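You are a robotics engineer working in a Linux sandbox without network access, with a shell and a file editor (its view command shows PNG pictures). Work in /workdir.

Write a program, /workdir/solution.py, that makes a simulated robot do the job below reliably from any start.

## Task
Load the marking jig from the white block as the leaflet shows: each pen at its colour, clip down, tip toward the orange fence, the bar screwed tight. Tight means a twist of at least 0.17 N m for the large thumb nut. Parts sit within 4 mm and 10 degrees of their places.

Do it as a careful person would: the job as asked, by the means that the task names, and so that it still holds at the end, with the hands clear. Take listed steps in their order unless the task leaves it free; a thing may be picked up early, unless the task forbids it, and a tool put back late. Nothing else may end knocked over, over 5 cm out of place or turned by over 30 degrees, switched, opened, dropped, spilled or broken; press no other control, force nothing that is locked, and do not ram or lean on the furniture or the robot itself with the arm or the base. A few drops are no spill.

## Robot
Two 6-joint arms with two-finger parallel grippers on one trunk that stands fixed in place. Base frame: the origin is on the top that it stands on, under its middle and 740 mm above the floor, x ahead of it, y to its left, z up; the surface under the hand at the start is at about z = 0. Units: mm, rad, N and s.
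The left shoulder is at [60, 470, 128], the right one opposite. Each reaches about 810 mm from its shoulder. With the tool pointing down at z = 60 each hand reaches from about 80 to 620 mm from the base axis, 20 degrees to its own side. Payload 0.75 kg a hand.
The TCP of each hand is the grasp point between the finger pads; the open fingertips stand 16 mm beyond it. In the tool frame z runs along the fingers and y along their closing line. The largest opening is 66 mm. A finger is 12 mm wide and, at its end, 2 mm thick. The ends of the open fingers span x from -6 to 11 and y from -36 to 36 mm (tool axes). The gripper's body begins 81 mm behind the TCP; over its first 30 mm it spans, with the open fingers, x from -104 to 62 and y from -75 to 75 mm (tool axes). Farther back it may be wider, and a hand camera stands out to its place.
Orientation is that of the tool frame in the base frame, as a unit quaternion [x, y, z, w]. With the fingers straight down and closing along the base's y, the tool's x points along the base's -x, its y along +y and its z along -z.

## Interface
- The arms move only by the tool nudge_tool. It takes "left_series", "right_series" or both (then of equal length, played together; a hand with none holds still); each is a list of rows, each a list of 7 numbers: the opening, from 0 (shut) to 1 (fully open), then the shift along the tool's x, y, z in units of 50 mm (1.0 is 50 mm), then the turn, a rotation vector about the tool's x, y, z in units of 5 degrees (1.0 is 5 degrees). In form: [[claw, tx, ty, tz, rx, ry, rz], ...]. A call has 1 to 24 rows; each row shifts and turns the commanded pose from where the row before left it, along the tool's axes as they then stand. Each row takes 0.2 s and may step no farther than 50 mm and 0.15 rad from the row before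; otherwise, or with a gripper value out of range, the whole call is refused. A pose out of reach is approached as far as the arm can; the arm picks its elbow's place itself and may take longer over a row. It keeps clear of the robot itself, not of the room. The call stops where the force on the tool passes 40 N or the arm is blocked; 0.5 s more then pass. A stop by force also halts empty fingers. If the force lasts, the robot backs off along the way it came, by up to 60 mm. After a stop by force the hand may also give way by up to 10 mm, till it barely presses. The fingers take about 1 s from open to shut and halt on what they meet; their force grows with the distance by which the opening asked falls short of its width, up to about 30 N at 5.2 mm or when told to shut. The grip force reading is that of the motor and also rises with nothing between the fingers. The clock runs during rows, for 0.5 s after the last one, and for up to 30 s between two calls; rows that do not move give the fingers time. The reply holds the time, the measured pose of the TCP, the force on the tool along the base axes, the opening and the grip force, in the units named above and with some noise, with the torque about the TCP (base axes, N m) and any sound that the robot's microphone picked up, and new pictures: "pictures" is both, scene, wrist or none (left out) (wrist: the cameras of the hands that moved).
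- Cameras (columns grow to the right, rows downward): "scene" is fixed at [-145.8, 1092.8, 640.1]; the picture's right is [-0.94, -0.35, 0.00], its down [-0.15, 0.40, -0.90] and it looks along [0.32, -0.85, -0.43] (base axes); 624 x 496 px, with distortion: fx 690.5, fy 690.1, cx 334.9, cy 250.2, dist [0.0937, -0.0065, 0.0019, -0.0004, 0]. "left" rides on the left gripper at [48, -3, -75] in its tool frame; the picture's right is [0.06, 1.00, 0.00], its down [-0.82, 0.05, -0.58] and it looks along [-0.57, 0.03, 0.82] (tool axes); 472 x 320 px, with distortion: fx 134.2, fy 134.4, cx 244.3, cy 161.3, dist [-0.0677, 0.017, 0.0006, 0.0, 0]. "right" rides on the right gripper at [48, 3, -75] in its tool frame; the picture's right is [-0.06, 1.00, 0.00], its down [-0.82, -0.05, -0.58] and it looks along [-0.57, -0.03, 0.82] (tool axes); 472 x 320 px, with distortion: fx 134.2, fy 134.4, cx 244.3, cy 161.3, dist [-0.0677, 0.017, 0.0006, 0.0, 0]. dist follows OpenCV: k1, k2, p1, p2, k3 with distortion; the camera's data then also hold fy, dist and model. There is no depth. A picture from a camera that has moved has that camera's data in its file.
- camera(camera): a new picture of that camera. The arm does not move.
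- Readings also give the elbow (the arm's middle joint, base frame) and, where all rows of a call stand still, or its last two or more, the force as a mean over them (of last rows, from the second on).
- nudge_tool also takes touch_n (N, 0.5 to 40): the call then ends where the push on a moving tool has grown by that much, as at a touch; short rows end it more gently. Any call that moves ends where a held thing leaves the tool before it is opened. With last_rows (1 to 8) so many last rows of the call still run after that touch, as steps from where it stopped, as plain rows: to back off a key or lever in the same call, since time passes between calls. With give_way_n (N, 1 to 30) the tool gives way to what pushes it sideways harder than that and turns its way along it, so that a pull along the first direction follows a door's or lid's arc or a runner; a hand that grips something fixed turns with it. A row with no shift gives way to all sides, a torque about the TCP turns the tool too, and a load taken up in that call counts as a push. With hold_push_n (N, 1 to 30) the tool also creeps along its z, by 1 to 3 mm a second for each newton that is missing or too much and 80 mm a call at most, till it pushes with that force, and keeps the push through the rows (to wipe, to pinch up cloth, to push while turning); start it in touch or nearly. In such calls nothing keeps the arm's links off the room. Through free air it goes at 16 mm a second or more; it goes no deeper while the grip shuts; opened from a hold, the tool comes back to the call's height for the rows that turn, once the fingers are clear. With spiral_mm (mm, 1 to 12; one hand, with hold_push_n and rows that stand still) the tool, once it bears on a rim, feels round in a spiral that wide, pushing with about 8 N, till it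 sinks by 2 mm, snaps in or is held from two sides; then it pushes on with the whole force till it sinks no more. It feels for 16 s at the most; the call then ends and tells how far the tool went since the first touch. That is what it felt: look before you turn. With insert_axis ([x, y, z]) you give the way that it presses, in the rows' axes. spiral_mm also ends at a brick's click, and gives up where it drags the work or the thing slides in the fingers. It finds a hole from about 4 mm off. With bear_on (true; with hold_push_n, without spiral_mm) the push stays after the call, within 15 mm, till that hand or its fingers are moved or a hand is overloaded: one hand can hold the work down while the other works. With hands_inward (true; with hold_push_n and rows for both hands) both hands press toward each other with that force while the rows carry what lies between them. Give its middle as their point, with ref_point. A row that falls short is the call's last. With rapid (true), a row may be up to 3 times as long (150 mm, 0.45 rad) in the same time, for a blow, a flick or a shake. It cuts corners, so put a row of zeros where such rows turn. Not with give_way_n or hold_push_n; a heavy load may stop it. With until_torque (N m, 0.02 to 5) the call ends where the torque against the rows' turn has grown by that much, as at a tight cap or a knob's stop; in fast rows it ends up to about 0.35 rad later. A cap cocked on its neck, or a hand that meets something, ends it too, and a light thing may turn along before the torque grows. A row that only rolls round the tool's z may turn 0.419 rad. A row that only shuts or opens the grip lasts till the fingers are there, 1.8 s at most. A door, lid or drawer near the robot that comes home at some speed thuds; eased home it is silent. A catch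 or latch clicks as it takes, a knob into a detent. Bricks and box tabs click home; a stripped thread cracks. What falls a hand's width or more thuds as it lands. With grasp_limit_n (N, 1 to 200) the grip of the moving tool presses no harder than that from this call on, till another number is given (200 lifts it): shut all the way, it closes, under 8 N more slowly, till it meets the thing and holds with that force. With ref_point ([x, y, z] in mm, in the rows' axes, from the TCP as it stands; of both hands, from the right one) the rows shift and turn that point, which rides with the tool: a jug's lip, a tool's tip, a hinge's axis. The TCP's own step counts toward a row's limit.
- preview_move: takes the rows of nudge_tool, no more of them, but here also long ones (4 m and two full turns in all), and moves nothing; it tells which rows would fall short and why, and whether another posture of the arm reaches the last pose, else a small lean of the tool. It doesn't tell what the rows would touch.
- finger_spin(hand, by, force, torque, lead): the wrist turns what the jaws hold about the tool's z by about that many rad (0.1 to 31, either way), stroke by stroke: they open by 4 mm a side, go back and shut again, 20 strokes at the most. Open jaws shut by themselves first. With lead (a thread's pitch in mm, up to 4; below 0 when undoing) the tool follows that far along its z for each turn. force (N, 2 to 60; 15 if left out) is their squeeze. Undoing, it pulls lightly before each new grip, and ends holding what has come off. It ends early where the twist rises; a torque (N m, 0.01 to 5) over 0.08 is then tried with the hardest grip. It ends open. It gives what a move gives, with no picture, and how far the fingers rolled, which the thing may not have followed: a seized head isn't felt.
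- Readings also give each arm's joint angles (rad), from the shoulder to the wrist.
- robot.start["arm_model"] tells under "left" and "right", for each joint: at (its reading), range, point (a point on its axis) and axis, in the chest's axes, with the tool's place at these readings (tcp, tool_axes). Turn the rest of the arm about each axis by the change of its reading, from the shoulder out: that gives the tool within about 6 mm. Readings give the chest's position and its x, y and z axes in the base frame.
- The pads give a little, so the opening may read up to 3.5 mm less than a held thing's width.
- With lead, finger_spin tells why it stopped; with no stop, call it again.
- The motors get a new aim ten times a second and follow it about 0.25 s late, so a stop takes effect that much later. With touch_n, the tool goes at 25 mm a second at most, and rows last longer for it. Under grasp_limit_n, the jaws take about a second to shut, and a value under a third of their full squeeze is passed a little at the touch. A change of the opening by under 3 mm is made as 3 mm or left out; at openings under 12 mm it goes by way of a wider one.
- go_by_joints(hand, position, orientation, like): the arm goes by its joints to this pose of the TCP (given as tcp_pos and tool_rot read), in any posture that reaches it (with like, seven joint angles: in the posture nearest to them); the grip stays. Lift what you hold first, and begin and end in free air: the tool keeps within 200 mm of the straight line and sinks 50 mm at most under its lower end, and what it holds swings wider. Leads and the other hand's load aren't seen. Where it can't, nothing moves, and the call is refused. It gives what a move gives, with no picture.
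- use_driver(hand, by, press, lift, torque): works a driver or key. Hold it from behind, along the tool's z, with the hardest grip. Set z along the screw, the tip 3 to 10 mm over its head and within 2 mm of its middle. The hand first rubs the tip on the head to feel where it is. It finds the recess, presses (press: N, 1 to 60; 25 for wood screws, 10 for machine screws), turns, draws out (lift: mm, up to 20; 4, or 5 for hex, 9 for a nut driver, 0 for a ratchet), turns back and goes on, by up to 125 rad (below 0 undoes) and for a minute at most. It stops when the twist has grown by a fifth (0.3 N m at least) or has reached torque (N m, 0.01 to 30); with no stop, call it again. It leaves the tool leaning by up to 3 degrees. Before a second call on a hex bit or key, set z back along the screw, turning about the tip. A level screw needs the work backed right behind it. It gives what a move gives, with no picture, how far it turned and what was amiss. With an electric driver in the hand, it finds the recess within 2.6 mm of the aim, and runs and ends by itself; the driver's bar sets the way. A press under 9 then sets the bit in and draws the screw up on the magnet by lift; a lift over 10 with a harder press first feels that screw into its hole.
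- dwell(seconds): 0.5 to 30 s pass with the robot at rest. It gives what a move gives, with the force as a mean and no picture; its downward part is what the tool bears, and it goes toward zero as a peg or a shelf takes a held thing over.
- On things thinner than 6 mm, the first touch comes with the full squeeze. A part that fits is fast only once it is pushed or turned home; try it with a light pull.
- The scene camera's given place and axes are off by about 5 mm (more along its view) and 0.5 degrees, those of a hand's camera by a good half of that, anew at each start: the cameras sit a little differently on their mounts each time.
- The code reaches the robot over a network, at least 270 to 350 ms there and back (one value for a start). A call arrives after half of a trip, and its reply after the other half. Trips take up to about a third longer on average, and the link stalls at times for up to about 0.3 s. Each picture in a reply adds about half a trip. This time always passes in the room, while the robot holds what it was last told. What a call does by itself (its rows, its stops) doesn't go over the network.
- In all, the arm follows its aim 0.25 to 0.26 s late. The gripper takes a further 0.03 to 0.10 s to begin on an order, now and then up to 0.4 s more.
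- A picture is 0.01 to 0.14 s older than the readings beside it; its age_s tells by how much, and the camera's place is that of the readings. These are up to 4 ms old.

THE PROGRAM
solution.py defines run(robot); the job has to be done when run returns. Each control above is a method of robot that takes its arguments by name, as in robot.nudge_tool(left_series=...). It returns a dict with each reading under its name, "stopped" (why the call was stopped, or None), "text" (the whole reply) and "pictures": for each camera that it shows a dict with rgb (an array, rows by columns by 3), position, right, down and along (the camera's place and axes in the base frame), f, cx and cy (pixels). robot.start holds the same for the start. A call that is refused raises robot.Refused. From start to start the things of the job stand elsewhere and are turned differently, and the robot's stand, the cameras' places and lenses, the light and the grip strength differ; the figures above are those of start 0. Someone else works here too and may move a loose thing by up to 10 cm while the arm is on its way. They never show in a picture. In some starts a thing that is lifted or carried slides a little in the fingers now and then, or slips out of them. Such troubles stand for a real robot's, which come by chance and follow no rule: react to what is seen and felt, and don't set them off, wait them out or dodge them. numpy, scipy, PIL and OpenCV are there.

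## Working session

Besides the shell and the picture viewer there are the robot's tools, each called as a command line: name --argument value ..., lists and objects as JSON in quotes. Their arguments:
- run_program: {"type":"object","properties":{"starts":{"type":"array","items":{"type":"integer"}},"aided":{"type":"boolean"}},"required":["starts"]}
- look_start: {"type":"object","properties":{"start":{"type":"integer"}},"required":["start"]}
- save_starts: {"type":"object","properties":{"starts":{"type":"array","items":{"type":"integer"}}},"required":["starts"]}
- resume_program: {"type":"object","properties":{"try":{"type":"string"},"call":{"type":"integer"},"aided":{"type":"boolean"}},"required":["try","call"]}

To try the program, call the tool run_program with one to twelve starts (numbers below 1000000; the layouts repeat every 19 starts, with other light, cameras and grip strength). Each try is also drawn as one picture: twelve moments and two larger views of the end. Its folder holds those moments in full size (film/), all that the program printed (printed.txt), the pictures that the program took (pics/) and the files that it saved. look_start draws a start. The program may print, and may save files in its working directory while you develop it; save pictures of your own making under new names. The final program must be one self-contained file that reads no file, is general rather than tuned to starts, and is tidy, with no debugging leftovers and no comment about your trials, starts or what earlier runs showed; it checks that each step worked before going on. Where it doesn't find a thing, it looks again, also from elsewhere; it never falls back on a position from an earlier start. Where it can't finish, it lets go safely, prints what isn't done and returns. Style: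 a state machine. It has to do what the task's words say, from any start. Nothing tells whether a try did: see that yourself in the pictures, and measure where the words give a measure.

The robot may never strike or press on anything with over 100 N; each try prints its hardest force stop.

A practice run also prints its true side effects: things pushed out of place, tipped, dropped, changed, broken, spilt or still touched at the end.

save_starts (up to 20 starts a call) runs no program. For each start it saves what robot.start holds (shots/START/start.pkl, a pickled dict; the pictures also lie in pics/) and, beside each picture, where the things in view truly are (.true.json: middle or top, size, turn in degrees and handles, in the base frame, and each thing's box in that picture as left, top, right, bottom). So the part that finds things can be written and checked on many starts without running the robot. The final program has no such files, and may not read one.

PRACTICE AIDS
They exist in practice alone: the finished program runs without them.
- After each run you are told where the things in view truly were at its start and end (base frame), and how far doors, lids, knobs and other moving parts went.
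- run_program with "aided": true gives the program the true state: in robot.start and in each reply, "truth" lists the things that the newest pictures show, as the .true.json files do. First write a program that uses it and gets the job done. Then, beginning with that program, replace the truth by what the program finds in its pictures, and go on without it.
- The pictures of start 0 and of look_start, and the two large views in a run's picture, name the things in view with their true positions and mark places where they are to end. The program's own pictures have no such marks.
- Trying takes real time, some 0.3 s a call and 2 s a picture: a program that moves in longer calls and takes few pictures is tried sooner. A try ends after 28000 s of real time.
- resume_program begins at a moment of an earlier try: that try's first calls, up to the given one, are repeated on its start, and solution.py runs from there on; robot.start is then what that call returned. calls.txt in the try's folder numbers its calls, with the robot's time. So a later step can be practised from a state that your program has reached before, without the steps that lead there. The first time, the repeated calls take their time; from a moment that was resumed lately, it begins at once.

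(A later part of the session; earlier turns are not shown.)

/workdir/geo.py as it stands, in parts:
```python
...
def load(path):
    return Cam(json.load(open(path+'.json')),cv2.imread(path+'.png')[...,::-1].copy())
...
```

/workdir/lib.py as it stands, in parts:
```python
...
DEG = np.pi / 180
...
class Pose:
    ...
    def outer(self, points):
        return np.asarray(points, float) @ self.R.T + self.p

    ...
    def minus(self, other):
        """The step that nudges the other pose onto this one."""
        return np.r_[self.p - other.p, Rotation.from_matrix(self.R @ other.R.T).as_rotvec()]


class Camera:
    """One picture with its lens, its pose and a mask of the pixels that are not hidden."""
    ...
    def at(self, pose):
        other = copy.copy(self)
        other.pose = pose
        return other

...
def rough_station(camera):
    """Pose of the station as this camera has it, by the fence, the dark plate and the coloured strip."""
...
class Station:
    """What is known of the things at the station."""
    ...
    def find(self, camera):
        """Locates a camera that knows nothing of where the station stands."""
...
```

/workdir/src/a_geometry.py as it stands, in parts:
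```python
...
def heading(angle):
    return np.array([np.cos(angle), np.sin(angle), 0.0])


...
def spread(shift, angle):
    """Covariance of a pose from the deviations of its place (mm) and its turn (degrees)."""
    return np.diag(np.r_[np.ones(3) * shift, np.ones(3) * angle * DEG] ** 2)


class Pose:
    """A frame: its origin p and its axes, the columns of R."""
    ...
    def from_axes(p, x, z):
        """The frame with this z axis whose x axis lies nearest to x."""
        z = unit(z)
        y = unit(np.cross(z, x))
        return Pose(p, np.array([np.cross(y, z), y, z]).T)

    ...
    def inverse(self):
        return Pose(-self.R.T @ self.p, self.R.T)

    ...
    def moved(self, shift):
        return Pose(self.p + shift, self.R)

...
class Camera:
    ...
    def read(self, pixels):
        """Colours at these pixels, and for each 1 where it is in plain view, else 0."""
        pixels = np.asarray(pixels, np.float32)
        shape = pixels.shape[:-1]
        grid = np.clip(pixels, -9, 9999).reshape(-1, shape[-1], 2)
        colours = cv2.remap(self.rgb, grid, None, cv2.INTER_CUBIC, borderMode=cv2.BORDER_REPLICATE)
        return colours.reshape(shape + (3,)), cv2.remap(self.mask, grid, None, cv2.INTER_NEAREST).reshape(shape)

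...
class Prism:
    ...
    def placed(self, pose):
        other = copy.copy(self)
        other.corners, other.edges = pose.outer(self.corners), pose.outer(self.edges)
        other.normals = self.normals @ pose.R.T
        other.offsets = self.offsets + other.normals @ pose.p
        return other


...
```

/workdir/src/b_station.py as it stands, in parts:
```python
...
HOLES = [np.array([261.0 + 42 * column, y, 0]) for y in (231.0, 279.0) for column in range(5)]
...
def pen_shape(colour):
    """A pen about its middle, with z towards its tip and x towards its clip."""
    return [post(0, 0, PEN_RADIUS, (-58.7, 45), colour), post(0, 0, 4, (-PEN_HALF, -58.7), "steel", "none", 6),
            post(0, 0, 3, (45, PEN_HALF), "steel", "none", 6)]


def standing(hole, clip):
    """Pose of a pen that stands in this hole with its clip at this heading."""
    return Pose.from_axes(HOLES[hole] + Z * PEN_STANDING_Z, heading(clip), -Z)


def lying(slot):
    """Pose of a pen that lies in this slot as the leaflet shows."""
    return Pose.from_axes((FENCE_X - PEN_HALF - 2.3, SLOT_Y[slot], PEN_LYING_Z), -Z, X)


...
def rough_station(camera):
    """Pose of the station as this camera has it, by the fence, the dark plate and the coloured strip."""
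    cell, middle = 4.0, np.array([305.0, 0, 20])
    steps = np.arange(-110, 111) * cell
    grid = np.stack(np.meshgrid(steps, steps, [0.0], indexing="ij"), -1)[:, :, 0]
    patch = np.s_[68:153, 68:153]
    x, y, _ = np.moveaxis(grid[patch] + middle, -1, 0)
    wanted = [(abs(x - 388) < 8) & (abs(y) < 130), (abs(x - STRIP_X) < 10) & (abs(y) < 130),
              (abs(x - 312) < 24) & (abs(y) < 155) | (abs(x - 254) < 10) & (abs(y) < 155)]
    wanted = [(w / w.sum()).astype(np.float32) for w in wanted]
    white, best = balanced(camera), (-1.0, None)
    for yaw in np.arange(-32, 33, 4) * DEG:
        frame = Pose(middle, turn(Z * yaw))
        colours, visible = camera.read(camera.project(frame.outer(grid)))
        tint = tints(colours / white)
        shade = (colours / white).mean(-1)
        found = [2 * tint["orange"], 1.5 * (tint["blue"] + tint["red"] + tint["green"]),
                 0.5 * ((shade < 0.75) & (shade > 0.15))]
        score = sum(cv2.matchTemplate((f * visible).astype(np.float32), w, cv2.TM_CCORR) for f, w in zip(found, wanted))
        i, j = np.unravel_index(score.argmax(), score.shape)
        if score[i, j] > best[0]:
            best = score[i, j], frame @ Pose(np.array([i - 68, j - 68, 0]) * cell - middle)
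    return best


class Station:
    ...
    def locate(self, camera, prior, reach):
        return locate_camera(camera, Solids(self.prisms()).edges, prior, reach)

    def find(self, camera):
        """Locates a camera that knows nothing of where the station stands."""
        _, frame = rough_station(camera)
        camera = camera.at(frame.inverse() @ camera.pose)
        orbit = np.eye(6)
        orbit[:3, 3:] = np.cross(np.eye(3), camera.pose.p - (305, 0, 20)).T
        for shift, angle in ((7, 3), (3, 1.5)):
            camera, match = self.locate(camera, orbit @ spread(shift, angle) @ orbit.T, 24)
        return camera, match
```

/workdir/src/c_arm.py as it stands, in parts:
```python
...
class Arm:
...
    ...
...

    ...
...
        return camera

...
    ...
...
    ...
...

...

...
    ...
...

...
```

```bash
        """Pose of the tool, and a point on each joint's axis with that axis."""
        link, points, axes = Pose(self.shoulder), [], []
        for axis, point, angle in zip(self.axes, JOINT_POINTS, q):
            points.append(link.outer(point))
            axes.append(link.R @ axis)
            rotation = turn(axis * angle)
            link = link @ Pose(point - rotation @ point, rotation)
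        return link @ Pose(STRETCHED_TCP), np.array(points), np.array(axes)

    def tool(self, q):
        return self.links(q)[0]

    def jacobian(self, q):
        tool, points, axes = self.links(q)
        return np.vstack([np.cross(axes, tool.p - points).T, axes.T])

    def joints(self, tool):
        """Joint angles for this pose, with the elbow up and the wrist bent down; None if it is too far."""
        wrist = tool.outer((0, 0, -199.8)) - self.shoulder
        upper, kink = np.hypot(59.55, 300), np.arctan2(59.55, 300)
        bend = (wrist @ wrist - upper ** 2 - 300 ** 2) / (600 * upper)
        if abs(bend) > 0.995:
            return None
        bend, bearing = np.arccos(bend), np.arctan2(wrist[1], wrist[0])
        lift = (np.arctan2(np.hypot(*wrist[:2]), wrist[2]) - kink
                - np.arctan2(300 * np.sin(bend), upper + 300 * np.cos(bend)))
        forearm = turn(Z * bearing) @ turn(Y * (lift + bend + kink))
        a, b, c = Rotation.from_matrix(forearm.T @ tool.R).as_euler("ZYZ")
        return np.array([self.sign * bearing, lift, bend + kink, self.sign * a, b, self.sign * c])


class Arm:
    """An arm that learns from its camera where it truly is, and from its readings how it trails its aim."""

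    STRAY = spread(0.9, 0.25)       # what fixed joint offsets leave unexplained

    def __init__(self, robot, side, station):
        self.robot, self.side, self.station, self.chain = robot, side, station, Chain(side)
        self.note(robot.start)
        self.aim = self.q.copy()
        self.opening = self.width
        self.mount = CAMERA_MOUNTS[side]
        # Shift of the base, offsets of the six joints, and the stray of the tool near the last picture.
        self.error = np.zeros(15)
        self.error_cov = np.diag(np.r_[150, 150, 3, 0.3, [0.05] * 5, [0] * 6] ** 2)
        self.error_cov[9:, 9:] = self.STRAY
        self.seen_at = self.q.copy()
        self.friction = np.array([0.0025, 0.042, 0.006, 0.003, 0.004, 0.002]) * [[-1], [1]]
        self.direction = np.zeros(6)
        self.load = []              # outline of what the fingers hold, as prisms in the tool frame

    def note(self, reply):
        self.q = np.array(reply[self.side + "_joint angles"])[MOVING_JOINTS]
        read = Pose(reply[self.side + "_tcp_pos"], Rotation.from_quat(reply[self.side + "_tool_rot"]).as_matrix())
        jacobian = self.chain.jacobian(self.q)[:3]
        self.q += np.linalg.solve(jacobian.T @ jacobian + 300 ** 2 * np.eye(6),
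                                  jacobian.T @ (read.p - self.chain.tool(self.q).p))
        self.width = reply[self.side + "_gripper_width"]
        self.grip_force = reply[self.side + "_grasp_force"]
        self.reply = reply

    # ---- where the tool truly is

    def nearness(self, q):
        return np.exp(-np.linalg.norm(q - self.seen_at) / 1.2)

    def pose(self, q=None):
        q = self.q if q is None else q
        return self.chain.tool(q + self.error[3:9]).moved(self.error[:3]).nudged(self.error[9:] * self.nearness(q))

    def solve(self, pose):
        """The joint readings at which the tool truly has this pose; None if there are none."""
        stray = np.zeros(6)
        for _ in range(3):
            q = self.chain.joints(pose.nudged(-stray).moved(-self.error[:3]))
            if q is None:
                return None
            q = q - self.error[3:9]
            stray = self.error[9:] * self.nearness(q)
        return q if (q > JOINT_LOW).all() and (q < JOINT_HIGH).all() else None

    def picture(self):
        """A new picture, posed in the tool frame, with the fingers masked."""
        reply = self.robot.camera(camera=self.side)
        camera = Camera(reply["pictures"][self.side]).at(self.mount)
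        return camera

    def masked(self, camera):
        camera = camera.at(self.mount)
        for side in (1, -1):
            camera.hide((FINGER_OUTLINE + Y * self.width / 2) * (1, side, 1))
        camera.hide([(0, -90, -72), (0, 90, -72), (0, 90, -110), (0, -90, -110)])
        return camera

    def fit_mount(self, camera):
        """Finds where the camera sits on the hand from the outline of the fingers."""
        points, directions = [], []
        for start, end, count in FINGER_EDGES:
            for side in (1, -1):
                points += list((np.linspace(start, end, count) + Y * self.width / 2) * (1, side, 1))
                directions += [np.subtract(start, end) * (side, 1, side)] * count
        points, directions = np.array(points), np.array(directions)
        camera, match = locate_camera(camera.at(CAMERA_MOUNTS[self.side]),
                                      lambda seen, _: Edges(seen, points, directions, np.ones_like(points)),
                                      spread(2.5, 0.25), 30)
        self.mount = camera.pose
        return match

    def sensitivity(self):
        """How the camera's pose changes with each part of the error."""
        lever = np.eye(6)
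        lever[:3, 3:] = np.cross(np.eye(3), self.pose().R @ self.mount.p).T
        return lever @ np.hstack([np.eye(6)[:, :3], self.chain.jacobian(self.q + self.error[3:9]), np.eye(6)])

    def forget(self):
        """Lets the stray fade by how far the arm has gone since the last picture."""
        fade = np.r_[np.ones(9), np.full(6, 0.95 * self.nearness(self.q))]
        self.error, self.error_cov = self.error * fade, self.error_cov * np.outer(fade, fade)
        self.error_cov[9:, 9:] += (1 - fade[-1] ** 2) * self.STRAY
        self.seen_at = self.q.copy()

    def learn(self, camera, cov):
        """Iterated Kalman update of the error from a located camera."""
        before = self.error.copy()
        for _ in range(4):
            slopes = self.sensitivity()
            gain = self.error_cov @ slopes.T @ np.linalg.inv(slopes @ self.error_cov @ slopes.T + cov)
            self.error = before + gain @ (camera.pose.minus(self.pose() @ self.mount) + slopes @ (self.error - before))
        self.error_cov = self.error_cov - gain @ slopes @ self.error_cov

    def look(self, camera=None, first=False):
        """Takes a picture, corrects the arm by the station in it, and returns it posed in the station frame."""
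        camera = self.masked(camera or self.picture())
        plain = camera.mask
        for prism in self.load:
            pixels = camera.project(prism.corners).astype(np.float32)
            camera.hide(prism.corners[cv2.convexHull(pixels, returnPoints=False)[:, 0]])
        self.forget()
        camera = camera.at(self.pose() @ self.mount)
        if first:
            located, match = self.station.find(camera)
        else:
            slopes = self.sensitivity()
            located, match = self.station.locate(camera, 3 * slopes @ self.error_cov @ slopes.T + spread(0.5, 0.15), 16)
        self.located = match.count >= 50 and match.good >= 0.5
        trace(self, camera, located, match)
        if self.located:
            self.learn(located, 2 * match.cov + spread(0.12, 0.03))
        camera = camera.at(self.pose() @ self.mount)
        camera.mask = plain
        return camera

    # ---- moving

    def trail(self, q, direction):
        """How far the aim must lead each joint that moves in this direction."""
        reach = np.hypot(*(self.chain.tool(q).outer((0, 0, -100)) - self.chain.shoulder)[:2]) / 1000
        scale = np.array([1, reach, 1, 1, 1, 1])
        return np.where(direction > 0, self.friction[1], np.where(direction < 0, self.friction[0], 0)) * scale, scale

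    def rows(self, aims, opening):
        """Rows of nudge_tool that lead the aim through these joint angles."""
        rows, last = [], self.chain.tool(self.aim)
        for aim in aims:
            pose = self.chain.tool(aim)
            step = (last.inverse() @ pose).minus(Pose(np.zeros(3)))
            rows.append([opening / FULL_OPENING, *(step[:3] / 50), *(step[3:] / (5 * DEG))])
            last = pose
        return [[float(value) for value in row] for row in rows]

    def send(self, aims, **options):
        """Runs the aims; tells whether they ran to their end."""
        for first in range(0, len(aims), 24):
            part = aims[first:first + 24]
            self.note(self.robot.nudge_tool(**{self.side + "_series": self.rows(part, self.opening)}, **options))
            self.aim = part[-1].copy()
            if self.reply["stopped"]:
                self.aim = self.q.copy()
                return False
        return True

    def lead(self, path):
        """The aims that take the joints along a path, each leading by the friction that it meets."""
        aims, last, lead = [], self.q, self.aim - self.q
        for q in path:
            moving = np.abs(q - last) > 0.0004
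            self.direction = np.where(moving, np.sign(q - last), self.direction)
            lead = np.where(moving, self.trail(q, self.direction)[0], lead)
            aims.append(q + lead)
            last = q
        return aims

    def paced(self, corners, pace):
        """Joint angles row by row along straight lines in joint space, easing in and out."""
        fine = np.vstack([corners[0]] + [np.linspace(a, b, 9)[1:] for a, b in zip(corners, corners[1:])])
        poses = [self.chain.tool(q) for q in fine]
        steps = np.array([b.minus(a) for a, b in zip(poses, poses[1:])])
        cost = np.max([np.linalg.norm(steps[:, :3], axis=1) / min(pace, 30), np.abs(np.diff(fine, axis=0)).max(1) / 0.14,
                       np.linalg.norm(steps[:, 3:], axis=1) / 0.095], axis=0)
        cost = np.r_[0, np.cumsum(cost + 1e-9)]
        count = int(np.ceil(cost[-1])) + 2
        speed = np.minimum(np.minimum(np.arange(count) + 1, np.arange(count, 0, -1)), 2.5)
        marks = np.cumsum(speed) / speed.sum() * cost[-1]
        return np.array([np.interp(marks, cost, joint) for joint in fine.T]).T

    def reach(self, pose):
        q = self.solve(pose)
        if q is None:
            raise Trouble(f"the {self.side} hand cannot reach {pose.p.round()}")
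        return q

    def travel(self, corners, pace=30, **options):
        """Goes through these joint angles and learns the friction from where it comes to rest."""
        path = self.paced([self.q] + list(corners), pace)
        aims = self.lead(path)
        if not self.send(aims + aims[-1:], **options):
            return False
        scale = self.trail(self.q, self.direction)[1]
        telling = (path[-1] - path[max(len(path) - 6, 0)]) * self.direction > 0.012
        for j in np.flatnonzero(telling & (np.abs(self.q - path[-1]) < 0.03)):
            row = int(self.direction[j] > 0)
            self.friction[row, j] += 0.15 * ((self.aim[j] - self.q[j]) / scale[j] - self.friction[row, j])
        return True

    def swing(self, *poses, pace=30):
        """Goes through these poses by the joints."""
        return self.travel([self.reach(pose) for pose in poses], pace)

    def slide(self, pose, pace=15, **options):
        """Goes to this pose in a straight line."""
        start = self.pose()
        step = pose.minus(start)
        count = int(np.linalg.norm(step * (1, 1, 1, 150, 150, 150)) / 25) + 1
        return self.travel([self.reach(start.nudged(step * (k + 1) / count)) for k in range(count)], pace, **options)

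    def settle(self, pose, within=(1.0, 1.0, 1.5), tries=6):
        """Nudges the tool until it is within these distances of the pose along the station's axes."""
        goal = self.reach(pose)
        for _ in range(tries):
            miss = pose.minus(self.pose())
            if (np.abs(miss[:3]) < within).all() and np.linalg.norm(miss[3:]) < 1.5 * DEG:
                return True
            weights = np.r_[1 / np.array(within), np.full(3, 1 / (1.5 * DEG))]
            slopes = self.chain.jacobian(self.q) * weights[:, None]
            step = np.linalg.solve(slopes.T @ slopes + np.eye(6) / 0.03 ** 2, slopes.T @ (miss * weights))
            needed = np.linalg.norm(slopes * step, axis=0) > 0.35
            direction = np.where(needed, np.sign(step), self.direction)
            fresh = self.q + step + self.trail(goal, direction)[0]
            pushed = np.where(direction > 0, np.maximum(fresh, self.aim + 0.5 * step), np.minimum(fresh, self.aim + 0.5 * step))
            aim = np.where(needed, pushed, self.aim)
            self.direction = direction
            self.send([aim, aim])
            trace_settle(self, pose, miss)
        return False

    def jump(self, pose):
        """Goes to this pose through free air by go_by_joints, which also makes the aim known."""
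        q = self.reach(pose)
        tool = self.chain.tool(q)
        self.note(self.robot.go_by_joints(hand=self.side, position=tool.p.tolist(), like=np.insert(q, 2, 0).tolist(),
                                          orientation=Rotation.from_matrix(tool.R).as_quat().tolist()))
        self.aim = q

    def grip(self, opening, **options):
        self.opening = opening
        self.send([self.aim] * 2, **options)
        return self.width
E
cat > src/dev.py <<'E'


import pickle, time
np.set_printoptions(precision=2, suppress=True, linewidth=200)
LOG = []
COUNT = [0]
def overlay(camera, match=None, k=3):
    im = np.clip(camera.rgb * (0.75 + 0.25 * camera.mask[..., None]), 0, 255).astype(np.uint8)
    im = cv2.resize(im, None, fx=k, fy=k, interpolation=cv2.INTER_CUBIC)
    if match is not None and hasattr(match, "edges"):
        for p, ok in zip(match.edges.pixels, match.fits):
            cv2.circle(im, tuple((((p + .5) * k - .5) * 16).round().astype(int)), 16, (0, 255, 0) if ok else (255, 0, 255), -1, cv2.LINE_AA, 4)
    return im[..., ::-1]
def slim(camera):
    c = copy.copy(camera); c.rgb = camera.rgb.astype(np.uint8); c.mask = camera.mask.astype(np.uint8)
    d = dict(c.__dict__); d["pose"] = (c.pose.p, c.pose.R); return d
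def trace(arm, camera, located, match):
    COUNT[0] += 1
    d = located.pose.minus(camera.pose)
    tool = (located.pose @ arm.mount.inverse()).minus(camera.pose @ arm.mount.inverse())
    print(f"look {COUNT[0]} {arm.side} t={arm.reply['t']:.0f} n={match.count} good={match.good:.2f} tool {tool[:3]} {tool[3:]/DEG} sd {np.sqrt(np.diag(match.cov))[:3]}")
    pickle.dump(dict(cam=slim(located), side=arm.side, q=arm.q, width=arm.width, mount=(arm.mount.p, arm.mount.R), truth=arm.reply.get("truth"),
                     strip=arm.station.strip, stock=arm.station.stock, loaded=arm.station.loaded), open(f"look{COUNT[0]:03d}.pkl", "wb"))
def trace_settle(arm, pose, miss):
    m = pose.minus(arm.pose())
    print("   settle", miss[:3], "->", m[:3], m[3:] / DEG)
E
cat > build.sh <<'E'
#!/bin/bash
# build.sh <last part>: lib.py for offline work, solution.py for the robot
cd /workdir
cat src/a_*.py src/b_*.py src/c_*.py $(ls src/d_*.py src/e_*.py src/f_*.py 2>/dev/null) src/dev.py > lib.py
[ -n "$1" ] && cat lib.py "$@" > solution.py
python3 -m py_compile lib.py solution.py
E
chmod +x build.sh; ./build.sh
cat > tmp/t1.py <<'E'
import sys; sys.path.insert(0,'/workdir')
from lib import *
import lib
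class R: pass
ims=[]
for st in (0,3,6,9):
    r=R(); r.start=pickle.load(open(f'shots/{st}/start.pkl','rb'))
    a=Arm(r,'left',Station()); c=Camera(r.start['pictures']['left']); m=a.fit_mount(c); print(m.count,m.good,a.mount.minus(CAMERA_MOUNTS['left']))
    ims.append(overlay(a.masked(c),m,2))
L=pickle.load(open('runs/004_start3/log.pkl','rb'))
r=R(); r.start=pickle.load(open(f'shots/3/start.pkl','rb'));a=Arm(r,'left',Station());a.fit_mount(Camera(r.start['pictures']['left']))
for h,tag,q,o in L:
    if h=='left' and 'left' in o['pictures'] and (o['left_gripper_width']<13):
        a.note(o);ims.append(overlay(a.masked(Camera(o['pictures']['left'])),None,2))
cv2.imwrite('tmp/a.png',np.vstack([np.hstack(ims[i:i+2]) for i in (0,2,4)]))
E
python3 tmp/t1.py
```

```text
82 0.9878048780487805 [ 1.55  0.22 -4.69 -0.   -0.   -0.  ]
82 0.9146341463414634 [ 1.65  1.44 -4.35 -0.    0.   -0.  ]
82 0.975609756097561 [-0.57 -3.08 -1.79 -0.   -0.   -0.  ]
82 1.0 [-1.34 -4.19  2.08 -0.    0.    0.  ]
```

View /workdir/tmp/a.png

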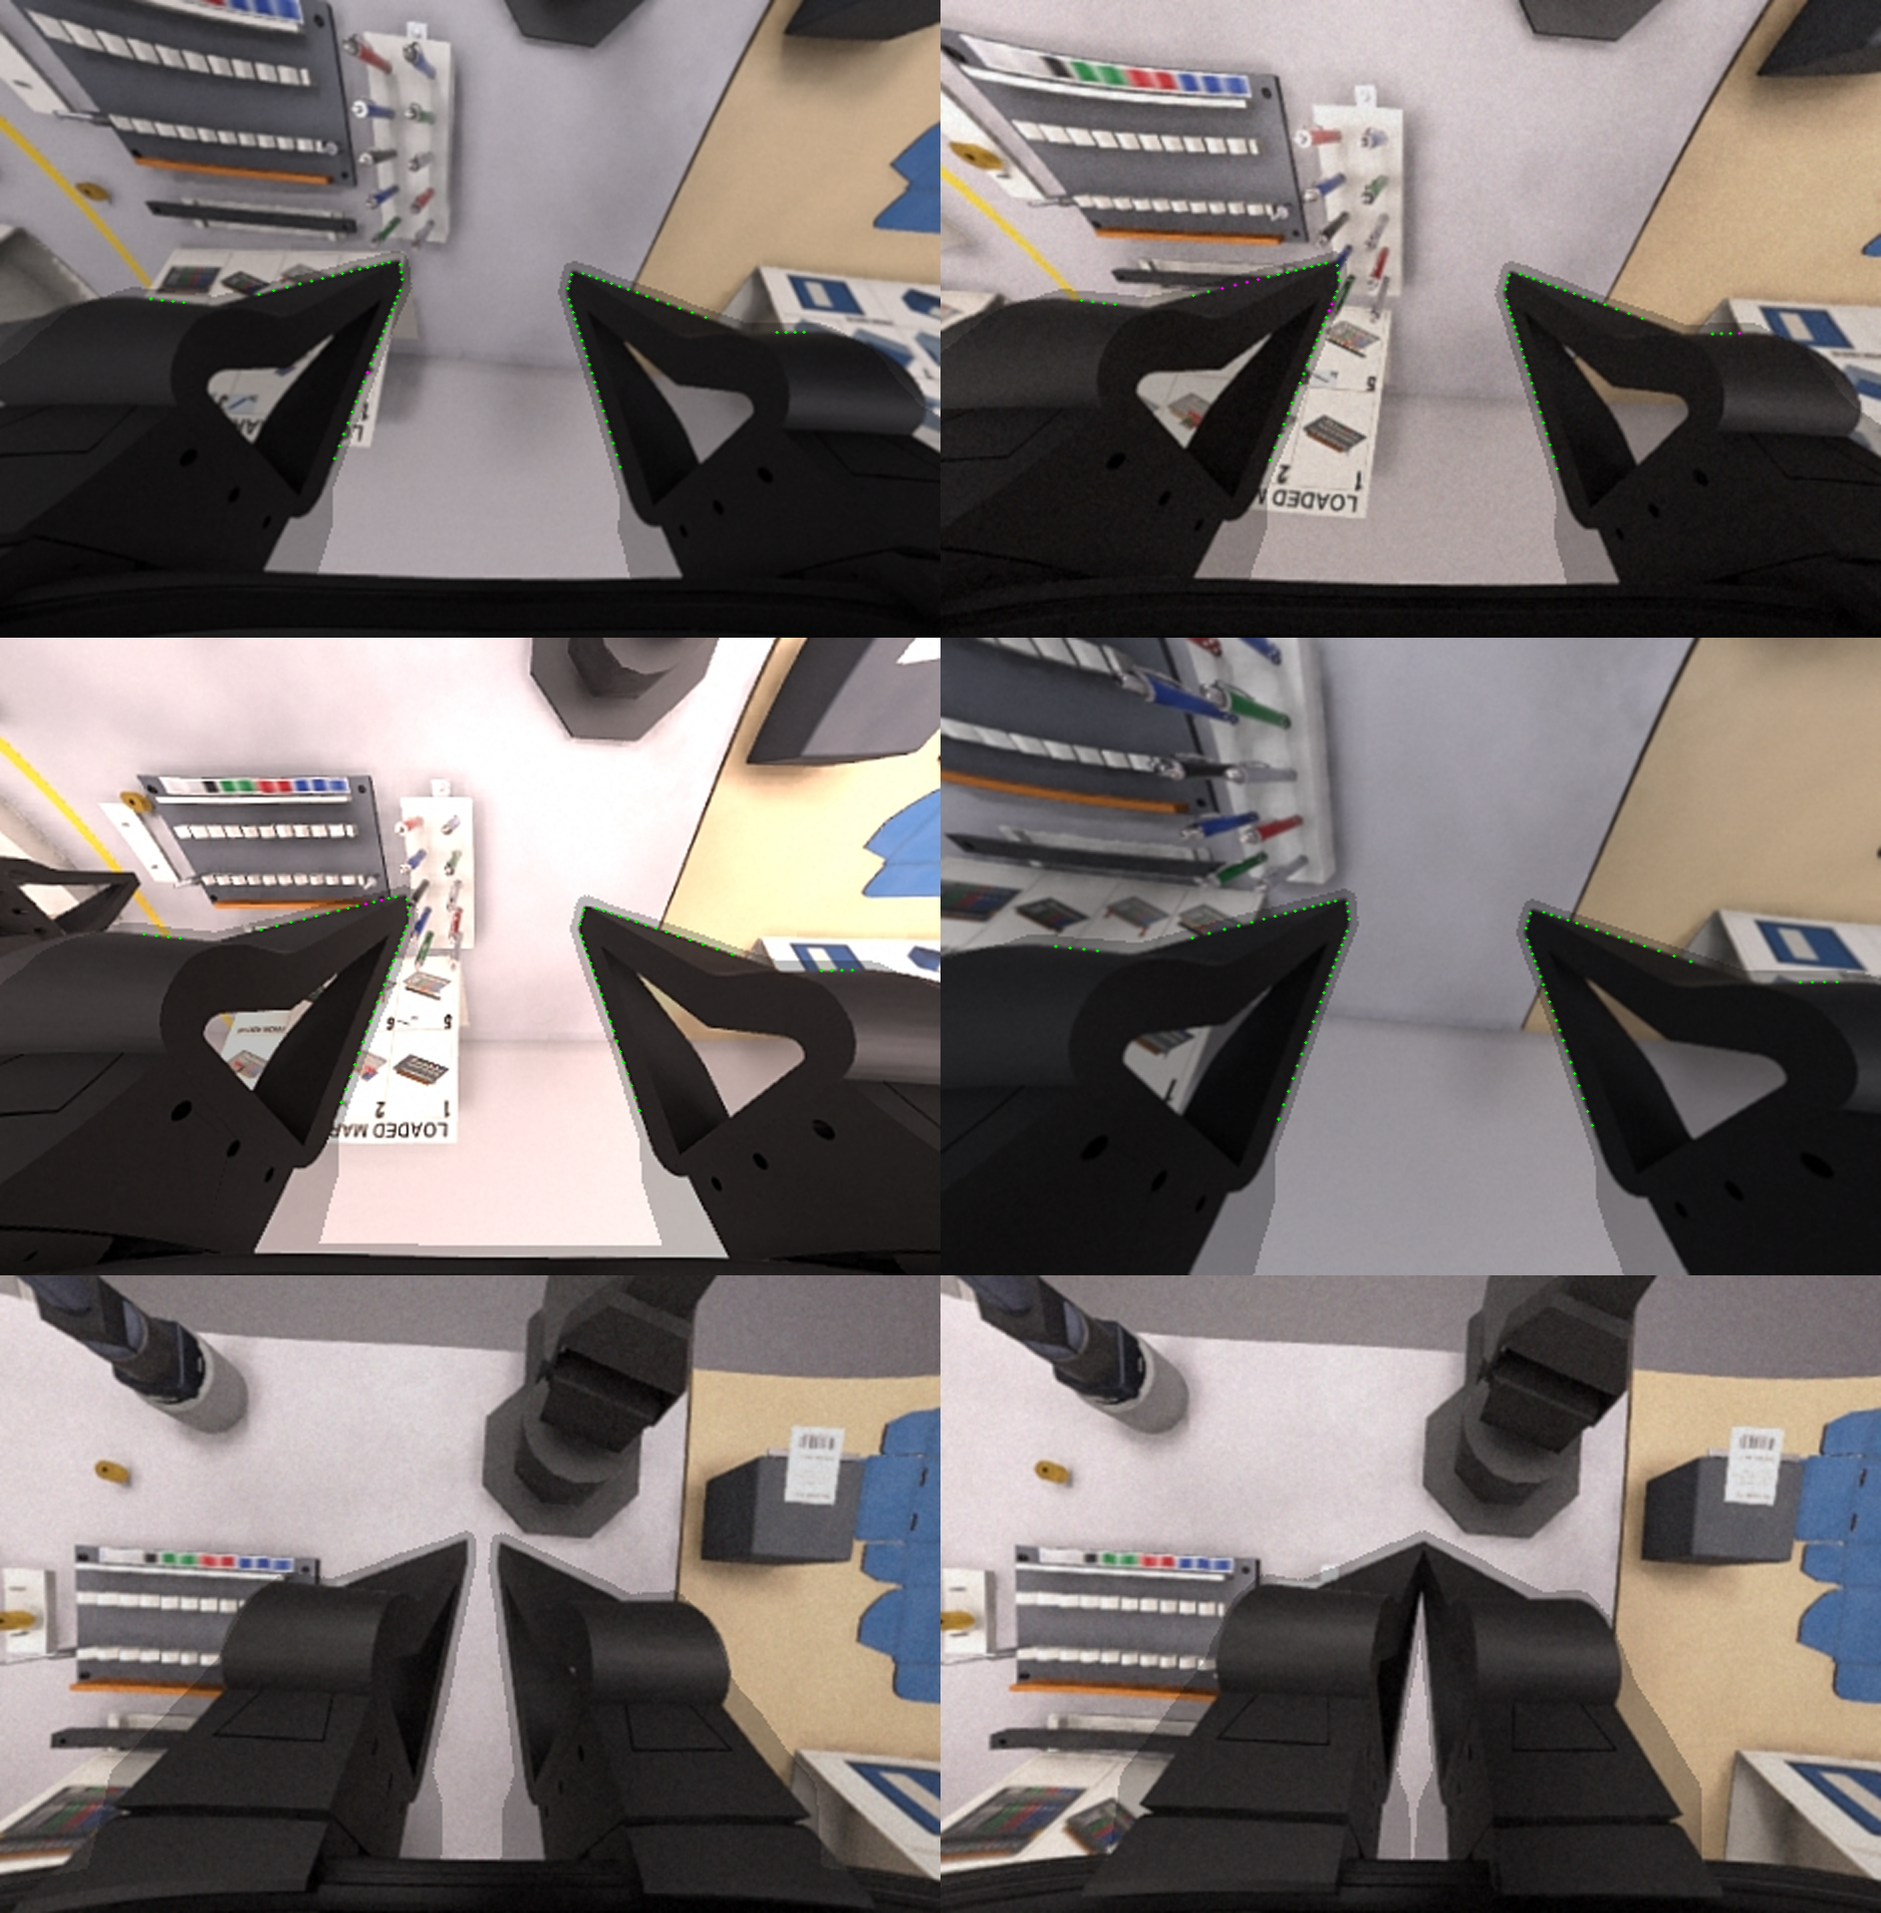

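```bash
cd /workdir; sed -i 's/camera.hide(\[(0, -90, -72), (0, 90, -72), /camera.hide([(0, -90, -69), (0, 90, -69), /' src/c_arm.py; ./build.sh
cat > tmp/t2.py <<'E'
import sys; sys.path.insert(0,'/workdir')
from lib import *
import lib
class R: pass
ims=[]
for st in range(19):
    r=R(); r.start=pickle.load(open(f'shots/{st}/start.pkl','rb'))
    S=Station()
    for h in ('left','right','scene'):
        c=Camera(r.start['pictures'][h])
        if h!='scene':
            a=Arm(r,h,S); a.fit_mount(c); c=a.masked(c).at(a.pose()@a.mount)
        t=time.time(); sc,fr=rough_station(c); t1=time.time()-t
        c2,m=S.find(c)
        print(st,h,f'{sc:.2f}',fr.outer((305,0,20))-(305,0,20),Rotation.from_matrix(fr.R).as_rotvec()[2].round(2),m.count,round(m.good,2),c.pose.minus(c2.pose)/[1,1,1,DEG,DEG,DEG],round(t1,2),round(time.time()-t,2))
E
python3 tmp/t2.py
```

```text
0 left 1.77 [-79.61  65.71   0.  ] -0.07 284 0.87 [-45.29  52.2    2.84   1.26   2.33  -2.75] 0.33 0.9
0 right 0.15 [ 136. -272.    0.] 0.0 384 0.14 [ 138.82 -287.05   15.11    2.45    3.66    1.24] 0.31 0.94
0 scene 2.23 [-52.  72.   0.] 0.0 883 0.74 [-51.34  47.7   -4.34   0.28   0.11   0.39] 0.29 1.24
1 left 1.89 [20.  0.  0.] 0.0 307 0.84 [-2.18 -4.48 -2.2   0.02 -0.98  1.98] 0.31 0.88
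1 right 1.91 [-27.65  -5.94   0.  ] 0.07 522 0.87 [  6.47 -18.39   9.24   2.16   6.78   4.98] 0.27 0.96
1 scene 1.40 [-3.33 15.65  0.  ] 0.21 1240 0.37 [-7.84  7.    3.81  0.05 -0.04 -0.01] 0.27 1.73
2 left 1.93 [  0.95 128.25   0.  ] -0.07 319 0.92 [ 0.94 96.48 -2.85  3.04 -1.13 -1.56] 0.35 1.01
2 right 0.16 [ 116.19 -147.85    0.  ] -0.49 238 0.07 [-25.89 -98.03  45.69 -10.26   3.44 -23.9 ] 0.32 0.81
2 scene 2.54 [  0. 104.   0.] 0.0 732 0.91 [ -1.07 104.74   1.2    0.05  -0.     0.02] 0.21 0.87
3 left 2.21 [-12.  16.   0.] 0.0 365 0.88 [3.74 1.23 2.45 1.44 2.26 0.04] 0.32 1.1
3 right 0.19 [181.16 -61.81   0.  ] -0.14 81 0.09 [ 98.29 -18.3   43.49  -3.29   3.08 -13.47] 0.37 0.84
3 scene 2.46 [31.56 49.92  0.  ] -0.07 669 0.54 [-20.54  66.86   4.41  -1.1   -1.04  -2.16] 0.31 1.18
4 left 1.46 [ -0.73 104.3    0.  ] -0.07 251 0.86 [-4.03 99.47 -2.83  0.71 -2.31 -2.26] 0.27 0.83
4 right 0.19 [ 172.59 -112.31    0.  ] -0.07 167 0.16 [150.38 -70.39  36.98  -4.82   4.2  -11.3 ] 0.31 0.78
4 scene 2.55 [  0. 104.   0.] 0.0 737 0.9 [  1.96 110.98   0.47  -0.14   0.08  -0.11] 0.23 0.91
5 left 1.18 [-65.69  92.81   0.  ] -0.07 147 0.5 [-59.02  81.24  15.92  -2.13  -1.37  -3.33] 0.19 0.49
5 right 0.16 [ 149.99 -283.63    0.  ] -0.14 343 0.12 [ 124.33 -285.46   13.48    3.53    3.93   -9.37] 0.21 0.69
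5 scene 2.32 [-39.51 123.06   0.  ] -0.07 806 0.52 [-100.91  160.49   37.2    -3.33   -1.37   -3.3 ] 0.21 0.99
6 left 2.05 [ 25.34 -18.28   0.  ] 0.07 273 0.9 [-5.4  -6.59 -1.9   0.39 -2.12  2.38] 0.25 0.72
6 right 2.18 [-16.   0.   0.] 0.0 575 0.94 [ 3.9  -9.83  4.8   1.33  4.27  2.33] 0.21 0.82
6 scene 2.63 [4. 0. 0.] 0.0 1342 0.87 [ 0.15  3.94  4.43  0.   -0.13 -0.07] 0.29 1.5
7 left 2.12 [  9.65 -23.38   0.  ] 0.07 325 0.83 [-0.64 -0.48  1.68 -2.63  1.87  2.58] 0.18 0.76
7 right 0.35 [  12.36 -119.43    0.  ] 0.07 157 0.24 [   3.33 -135.31    3.82   -0.82   -1.54    0.2 ] 0.31 0.71
7 scene 2.12 [-8. 12.  0.] 0.0 1199 0.84 [-4.15  2.84  3.64  0.48  0.21 -0.17] 0.27 1.45
8 left 1.94 [-56.   0.   0.] 0.0 341 0.83 [-49.76  -0.24  -0.06   0.     0.2   -1.41] 0.26 0.89
8 right 2.46 [-39.9   -2.79   0.  ] 0.07 593 0.84 [-56.53   0.2   -3.25  -0.38  -2.59   4.71] 0.28 0.97
8 scene 2.56 [-48. -32.   0.] 0.0 1283 0.77 [-52.16   3.76   4.61  -0.44   0.1   -0.32] 0.36 1.29
9 left 1.26 [-20.04  57.54   0.  ] -0.07 228 0.36 [ 0.71 48.24 -3.34  1.94  0.65 -2.67] 0.21 0.58
9 right 2.25 [-4.27 -3.71  0.  ] -0.07 552 0.86 [ 4.06 -1.84  1.43  0.67  2.02 -3.15] 0.2 0.71
9 scene 2.04 [24.13 85.47  0.  ] -0.14 842 0.5 [-73.74 138.84  37.6   -3.23  -1.87  -4.06] 0.21 0.86
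10 left 2.07 [7.42 8.54 0.  ] 0.07 294 0.42 [-26.88  32.76  26.65   1.86  -2.99   1.04] 0.21 0.62
10 right 0.22 [ 158.37 -187.16    0.  ] 0.21 335 0.12 [ 233.8  -225.8   -14.42    1.43    4.17   10.87] 0.21 0.6
10 scene 2.10 [-5.39 19.67  0.  ] 0.07 1182 0.62 [ 1.02 24.76  1.1   0.14  0.04 -0.5 ] 0.25 1.09
11 left 1.59 [-14.84  17.08   0.  ] -0.07 262 0.87 [-0.01  2.54 -0.61  1.12  0.81 -2.2 ] 0.21 0.59
11 right 0.26 [165.26 -51.69   0.  ] -0.42 136 0.17 [ 82.31 -33.55  -8.93   1.26   2.47 -12.08] 0.19 0.48
11 scene 2.64 [-12.  12.   0.] 0.0 1282 0.81 [-4.05  4.9  -2.92 -0.4   0.19  0.17] 0.29 1.16
12 left 1.18 [-52.  44.   0.] 0.0 220 0.37 [-54.55  38.54   6.4    1.88   0.5    0.39] 0.2 0.53
12 right 0.29 [ 150.78 -134.29    0.  ] -0.14 214 0.22 [ 129.15 -104.13   20.38   -6.59    0.76   -6.07] 0.19 0.53
12 scene 2.43 [-52.  12.   0.] 0.0 798 0.84 [-56.9   -5.13   1.47   0.4   -0.05   0.25] 0.21 0.83
13 left 2.15 [-14.57  21.07   0.  ] -0.07 300 0.91 [-1.4   0.33  0.39  2.33 -0.32 -2.75] 0.23 0.64
13 right 2.19 [ 22.55 -21.63   0.  ] -0.07 476 0.88 [-0.25  8.86 -5.15 -3.86 -3.42 -3.77] 0.19 0.64
13 scene 2.71 [ 0. 16.  0.] 0.0 1208 0.91 [ 1.84 10.79  0.37 -0.17 -0.79  0.7 ] 0.29 1.28
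14 left 2.12 [ 12. -24.   0.] 0.0 356 0.87 [-3.73 -5.41  0.78 -1.65 -0.89  0.82] 0.23 0.68
14 right 2.29 [-10.85  16.8    0.  ] -0.07 578 0.9 [-1.78 -0.69  6.55  3.63  2.6  -2.  ] 0.19 0.71
14 scene 2.50 [12. 28.  0.] 0.0 1050 0.92 [-5.1  -5.33  8.18  0.58  0.28 -0.31] 0.29 1.33
15 left 1.77 [-36.19  -1.48   0.  ] -0.07 291 0.78 [-2.54  5.11  0.37 -1.1   1.01 -4.86] 0.27 0.8
15 right 0.29 [  21.65 -194.96    0.  ] 0.07 151 0.17 [  -2.23 -157.21   37.88   -7.09   -0.64   -1.59] 0.3 0.69
15 scene 1.88 [ -0.92 -44.17   0.  ] 0.07 1175 0.62 [  0.28 -23.65   1.65  -0.23   0.48  -0.16] 0.21 1.24
16 left 2.44 [-8. 12.  0.] 0.0 404 0.9 [ 2.35 -0.59  0.45  1.76  0.94 -0.97] 0.31 0.93
16 right 2.19 [-8.54  7.42  0.  ] 0.07 563 0.84 [-0.84 -3.47  1.09  1.81  1.38  3.55] 0.28 0.95
16 scene 1.89 [4. 0. 0.] 0.0 1152 0.78 [ 2.97  4.13 -0.23  0.37  0.1   0.18] 0.21 1.09
17 left 2.31 [4. 0. 0.] 0.0 425 0.86 [-0.48 -0.48  0.51  0.06  0.13  0.93] 0.18 0.69
17 right 0.36 [  -7.4  -180.96    0.  ] 0.07 188 0.21 [  16.24 -214.97  -30.88    3.67    2.77    2.89] 0.33 0.83
17 scene 2.44 [4. 0. 0.] 0.0 903 0.83 [ 1.27 -2.2  -0.94  0.35  0.29  0.42] 0.32 1.25
18 left 2.20 [ 25.06 -14.29   0.  ] 0.07 297 0.88 [-3.94 -7.38 -1.05 -0.72 -1.29  2.45] 0.26 0.69
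18 right 0.37 [  16. -140.    0.] 0.0 146 0.25 [   1.59 -130.96    8.58   -3.14    1.35   -2.55] 0.3 0.78
18 scene 2.36 [ 16. -24.   0.] 0.0 1231 0.86 [ 3.75 -8.89 -4.59 -0.08 -0.27  0.46] 0.33 1.61
```

```bash
cd /workdir; python3 - <<'E'
import re
s=open('src/b_station.py').read()
old=s[s.index('    def find(self, camera):'):]
new='''    def find(self, camera):
        """Locates a camera that knows nothing of where the station stands."""
        camera = camera.at(rough_station(camera).inverse() @ camera.pose)
        orbit = np.eye(6)
        orbit[:3, 3:] = np.cross(np.eye(3), camera.pose.p - (305, 0, 20)).T
        fits = []
        for shift in (0, 20, -20, 40, -40):     # the teeth repeat, so a fit may be a slot off
            seen = camera.at(camera.pose.moved(Y * shift))
            for prior in (spread(7, 3), spread(3, 1.5)):
                seen, match = self.locate(seen, orbit @ prior @ orbit.T, 24)
            fits.append((seen, match))
        return max(fits, key=lambda fit: fit[1].good * fit[1].count ** 0.25)
'''
s=s.replace(old,new).replace("    return best\n","    return best[1]\n")
open('src/b_station.py','w').write(s)
E
cat > src/x1.py <<'E'


DOWN = Pose.from_axes((0, 0, 0), -X, -Z).R
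BETA = 30 * DEG
PEN_IN_HAND = Pose.from_axes((0, 0, 0), (-np.sin(BETA), 0, np.cos(BETA)), (np.cos(BETA), 0, np.sin(BETA)))
PEN_IN_HAND = PEN_IN_HAND.moved((3.5, 0, 10) + 6 * PEN_IN_HAND.R[:, 2])
def pens(arm, near):
    for t in arm.last_truth or []:
        if t["name"] == "thick pen" and np.linalg.norm(np.array(t["centre"]) - near) < 25:
            print("      truth", {k: v for k, v in t.items() if k not in ("box", "name")})
def picture(self):
    reply = self.robot.camera(camera=self.side)
    self.last_truth = reply.get("truth")
    return Camera(reply["pictures"][self.side])
Arm.picture = picture
def state(a, tag, pose=None):
    print(tag, "t", a.reply["t"], "miss", None if pose is None else pose.minus(a.pose()) / [1, 1, 1, DEG, DEG, DEG], "lag", (a.aim - a.q) * 1000, "w", a.width, a.grip_force, a.reply[a.side + "_ft_force"], a.reply["stopped"])
def run(robot):
    S = Station()
    L, R = Arm(robot, "left", S), Arm(robot, "right", S)
    for a in (R, L):
        a.fit_mount(Camera(robot.start["pictures"][a.side]))
        a.jump(a.pose().moved(Z * 20)); state(a, "jump")
    R.swing(Pose((330, -260, 300), DOWN)); state(R, "swing")
    L.swing(Pose((340, 150, 310), DOWN)); state(L, "swing")
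    L.look(first=True); R.look(first=True)
    S.strip = ['blue']*3+['red']*2+['green']*2+['black','grey','grey']
    S.stock = dict(enumerate(['red','blue','black','blue','green','blue','green','grey','red','grey']))
    R.swing(Pose((250, -330, 300), DOWN))
    YAW = [-6, 8, 5, 20, -18, -14, 12, -9, 0, 16]
    for hole, slot, off in ((5, 0, 0), (1, 1, 12)):
        clip = (180 + YAW[hole]) * DEG
        def top(clip, z): return Pose.from_axes(HOLES[hole] + Z * z - 1.5 * heading(clip), heading(clip), -Z)
        L.opening = 24
        L.swing(top(clip, 230), top(clip, 180)); state(L, "hover", top(clip, 180)); L.look(); pens(L, HOLES[hole] + Z * 76)
        L.settle(top(clip, 175))
        L.slide(top(clip, 136), pace=8); state(L, "down", top(clip, 136)); L.look()
        L.settle(top(clip, 136), (0.8, 0.8, 3))
        L.grip(0, grasp_limit_n=12); state(L, "grip", top(clip, 136)); L.look(); pens(L, HOLES[hole] + Z * 76)
        goal = (270 if hole >= 5 else 80) * DEG
        L.slide(top(goal + off * DEG, 136)); state(L, "turned", top(goal + off * DEG, 136)); L.look(); pens(L, HOLES[hole] + Z * 76)
        L.grip(24); L.look(); pens(L, HOLES[hole] + Z * 76)
        L.slide(top(goal, 180)); state(L, "up", top(goal, 180)); L.look()
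        grasp = standing(hole, goal) @ PEN_IN_HAND.inverse()
        before = grasp.moved(-grasp.R[:, 2] * 50)
        L.swing(top(goal, 230), before.moved(Z * 110)); L.look()
        L.slide(before, pace=25); state(L, "before", before); L.look()
        L.slide(grasp.moved(-grasp.R[:, 2] * 22)); L.look()
        L.slide(grasp, pace=8); state(L, "at", grasp); L.look()
        L.settle(grasp, (0.8, 1.2, 2))
        L.grip(0, grasp_limit_n=200); state(L, "grip", grasp); L.look(); pens(L, HOLES[hole] + Z * 76)
        del S.stock[hole]
        L.load = [p.placed(PEN_IN_HAND) for p in pen_shape("blue")]
        here = L.pose()
        L.slide(here.moved(Z * 55), pace=10); state(L, "lifted", here.moved(Z * 55)); L.look()
        L.slide(here.moved(Z * 170), pace=30)
        place = lying(slot) @ PEN_IN_HAND.inverse()
        L.swing(place.moved(Z * 220)); L.swing(place.moved(Z * 30)); state(L, "over", place.moved(Z * 30)); L.look(); pens(L, lying(slot).p + Z * 30)
        L.settle(place.moved(Z * 14)); L.look()
        L.slide(place, pace=4); state(L, "placed", place); L.look(); pens(L, lying(slot).p)
        L.grip(18); state(L, "open", place); L.load = []; L.look(); pens(L, lying(slot).p)
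        S.loaded.add(slot)
        L.slide(place.moved(Z * 50)); L.look(); pens(L, lying(slot).p)
        L.swing(place.moved(Z * 220))
    print(L.friction, L.error)
E
./build.sh src/x1.py
```

```text
(no output)
```

run_program --starts '[3]' --aided true

```text
start 3: the program crashed; ended at 148 s after 77 calls; force stops 0; side effects: none; picture: runs/005_start3/film.png
truly, at the start (base frame, mm): thick pen middle [301.0, 231.0, 76.0], turned 8.0 degrees; thick pen middle [259.0, 280.0, 76.0], turned -14.0 degrees; thick pen middle [385.0, 230.0, 76.0], turned 20.0 degrees; thick pen middle [385.0, 279.0, 76.0], turned 0.0 degrees; thick pen middle [259.0, 231.0, 76.0], turned -6.0 degrees; thick pen middle [301.0, 279.0, 76.0], turned 12.0 degrees; thick pen middle [427.0, 232.0, 76.0], turned -18.0 degrees; thick pen middle [343.0, 231.0, 76.0], turned 5.0 degrees; thick pen middle [427.0, 278.0, 76.0], turned 16.0 degrees; thick pen middle [343.0, 279.0, 76.0], turned -9.0 degrees; clamp bar middle [460.0, 0.0, 22.0], turned -90.0 degrees; large thumb nut middle [310.0, -217.0, 16.0], turned -152.0 degrees; large thumb nut middle [111.0, -116.0, 8.0], turned 168.0 degrees; pen grip middle [405.0, -445.0, 33.0], turned -70.0 degrees; ink refill middle [404.0, -386.0, 52.0], turned -90.0 degrees; pen grip middle [355.0, -445.0, 33.0], turned -90.0 degrees
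truly, at the end (base frame, mm): thick pen middle [302.0, 234.0, 76.0], turned -88.0 degrees; thick pen middle [312.0, 117.0, 27.0], turned 90.0 degrees; thick pen middle [385.0, 230.0, 76.0], turned 20.0 degrees; thick pen middle [385.0, 279.0, 76.0], turned 0.0 degrees; thick pen middle [259.0, 231.0, 76.0], turned -6.0 degrees; thick pen middle [303.0, 277.0, 76.0], turned 11.0 degrees; thick pen middle [427.0, 232.0, 76.0], turned -18.0 degrees; thick pen middle [343.0, 231.0, 76.0], turned 5.0 degrees; thick pen middle [427.0, 278.0, 76.0], turned 16.0 degrees; thick pen middle [343.0, 279.0, 76.0], turned -9.0 degrees; clamp bar middle [460.0, 0.0, 22.0], turned -90.0 degrees; large thumb nut middle [310.0, -217.0, 16.0], turned -152.0 degrees; large thumb nut middle [111.0, -116.0, 8.0], turned 168.0 degrees; ink refill middle [304.0, -386.0, 52.0], turned -90.0 degrees; ink refill middle [354.0, -386.0, 52.0], turned -90.0 degrees; pen grip middle [255.0, -445.0, 33.0], turned -80.0 degrees
le [ 0.74  0.59 -2.78] -> [0.39 0.69 3.09] [-0.78 -1.   -0.12]
   settle [0.39 0.69 3.09] -> [-0.68 -0.2   4.06] [-0.85 -0.8  -0.08]
   settle [-0.68 -0.2   4.06] -> [-0.03 -0.71  1.61] [-0.58 -0.51 -0.07]
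   settle [-0.03 -0.71  1.61] -> [ 0.02 -0.77  1.63] [-0.59 -0.52 -0.07]
   settle [ 0.02 -0.77  1.63] -> [ 0.27 -0.05  0.22] [-0.37 -0.07  0.16]
down t 131.3 miss [-0.2  -0.07  2.5  -0.45 -0.26 -0.16] lag [-4.21 -1.02  8.04  6.11 -6.98 -3.55] w 23.5 0.0 [1.0, -0.1, 4.1] None
look 21 left t=131 n=570 good=0.83 tool [ 0.18 -0.18 -0.04] [ 0.03 -0.01 -0.02] sd [0.18 0.13 0.17]
grip t 134.7 miss [-0.01 -0.14  3.81 -0.36 -0.65 -0.12] lag [-0.73 -3.27  6.32 -0.62 -6.65  2.45] w 11.0 10.5 [-1.5, 0.5, 3.6] None
look 22 left t=135 n=523 good=0.84 tool [-0.03 -0.05  0.08] [-0.06 -0.02  0.04] sd [0.17 0.15 0.17]
      truth {'centre': [301.0, 231.0, 76.0], 'size': [16.0, 12.0, 140.0], 'yaw': 8.0, 'tilt': 0, 'foot_top_z': [6.0, 146.0]}
turned t 140.8 miss [-0.12 -1.3   3.73 -0.56 -0.1   0.24] lag [  1.99 -30.3    0.86   4.47  -2.94  -2.06] w 11.0 10.4 [4.9, -4.2, 0.3] None
look 23 left t=141 n=384 good=0.79 tool [-0.09 -0.45  0.26] [-0.    0.12  0.05] sd [0.19 0.11 0.17]
      truth {'centre': [303.0, 234.0, 76.0], 'size': [16.0, 12.0, 140.0], 'yaw': -88.0, 'tilt': 0, 'foot_top_z': [6.0, 146.0]}
look 24 left t=144 n=501 good=0.81 tool [ 0.09 -0.11  0.02] [-0.07  0.01  0.05] sd [0.16 0.1  0.16]
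      truth {'centre': [302.0, 234.0, 76.0], 'size': [16.0, 12.0, 140.0], 'yaw': -88.0, 'tilt': 0, 'foot_top_z': [6.0, 146.0]}
up t 147.2 miss [ 0.29 -0.18  3.1  -0.73 -0.56 -0.  ] lag [  0.42 -34.9   -8.18   5.72  -4.12  -5.53] w 24.0 0.1 [-0.1, 0.4, -4.5] None
look 25 left t=147 n=501 good=0.74 tool [ 0.22 -0.42  1.22] [ 0.18 -0.16 -0.17] sd [0.29 0.18 0.25]
Traceback (most recent call last):
  File "solution.py", line 841, in run
    L.swing(top(goal, 230), before.moved(Z * 110)); L.look()
    ~~~~~~~^^^^^^^^^^^^^^^^^^^^^^^^^^^^^^^^^^^^^^^
  File "solution.py", line 729, in swing
    return self.travel([self.reach(pose) for pose in poses], pace)
                        ~~~~~~~~~~^^^^^^
  File "solution.py", line 711, in reach
    raise Trouble(f"the {self.side} hand cannot reach {pose.p.round()}")
<run_path>.Trouble: the left hand cannot reach [294. 182. 225.]
```

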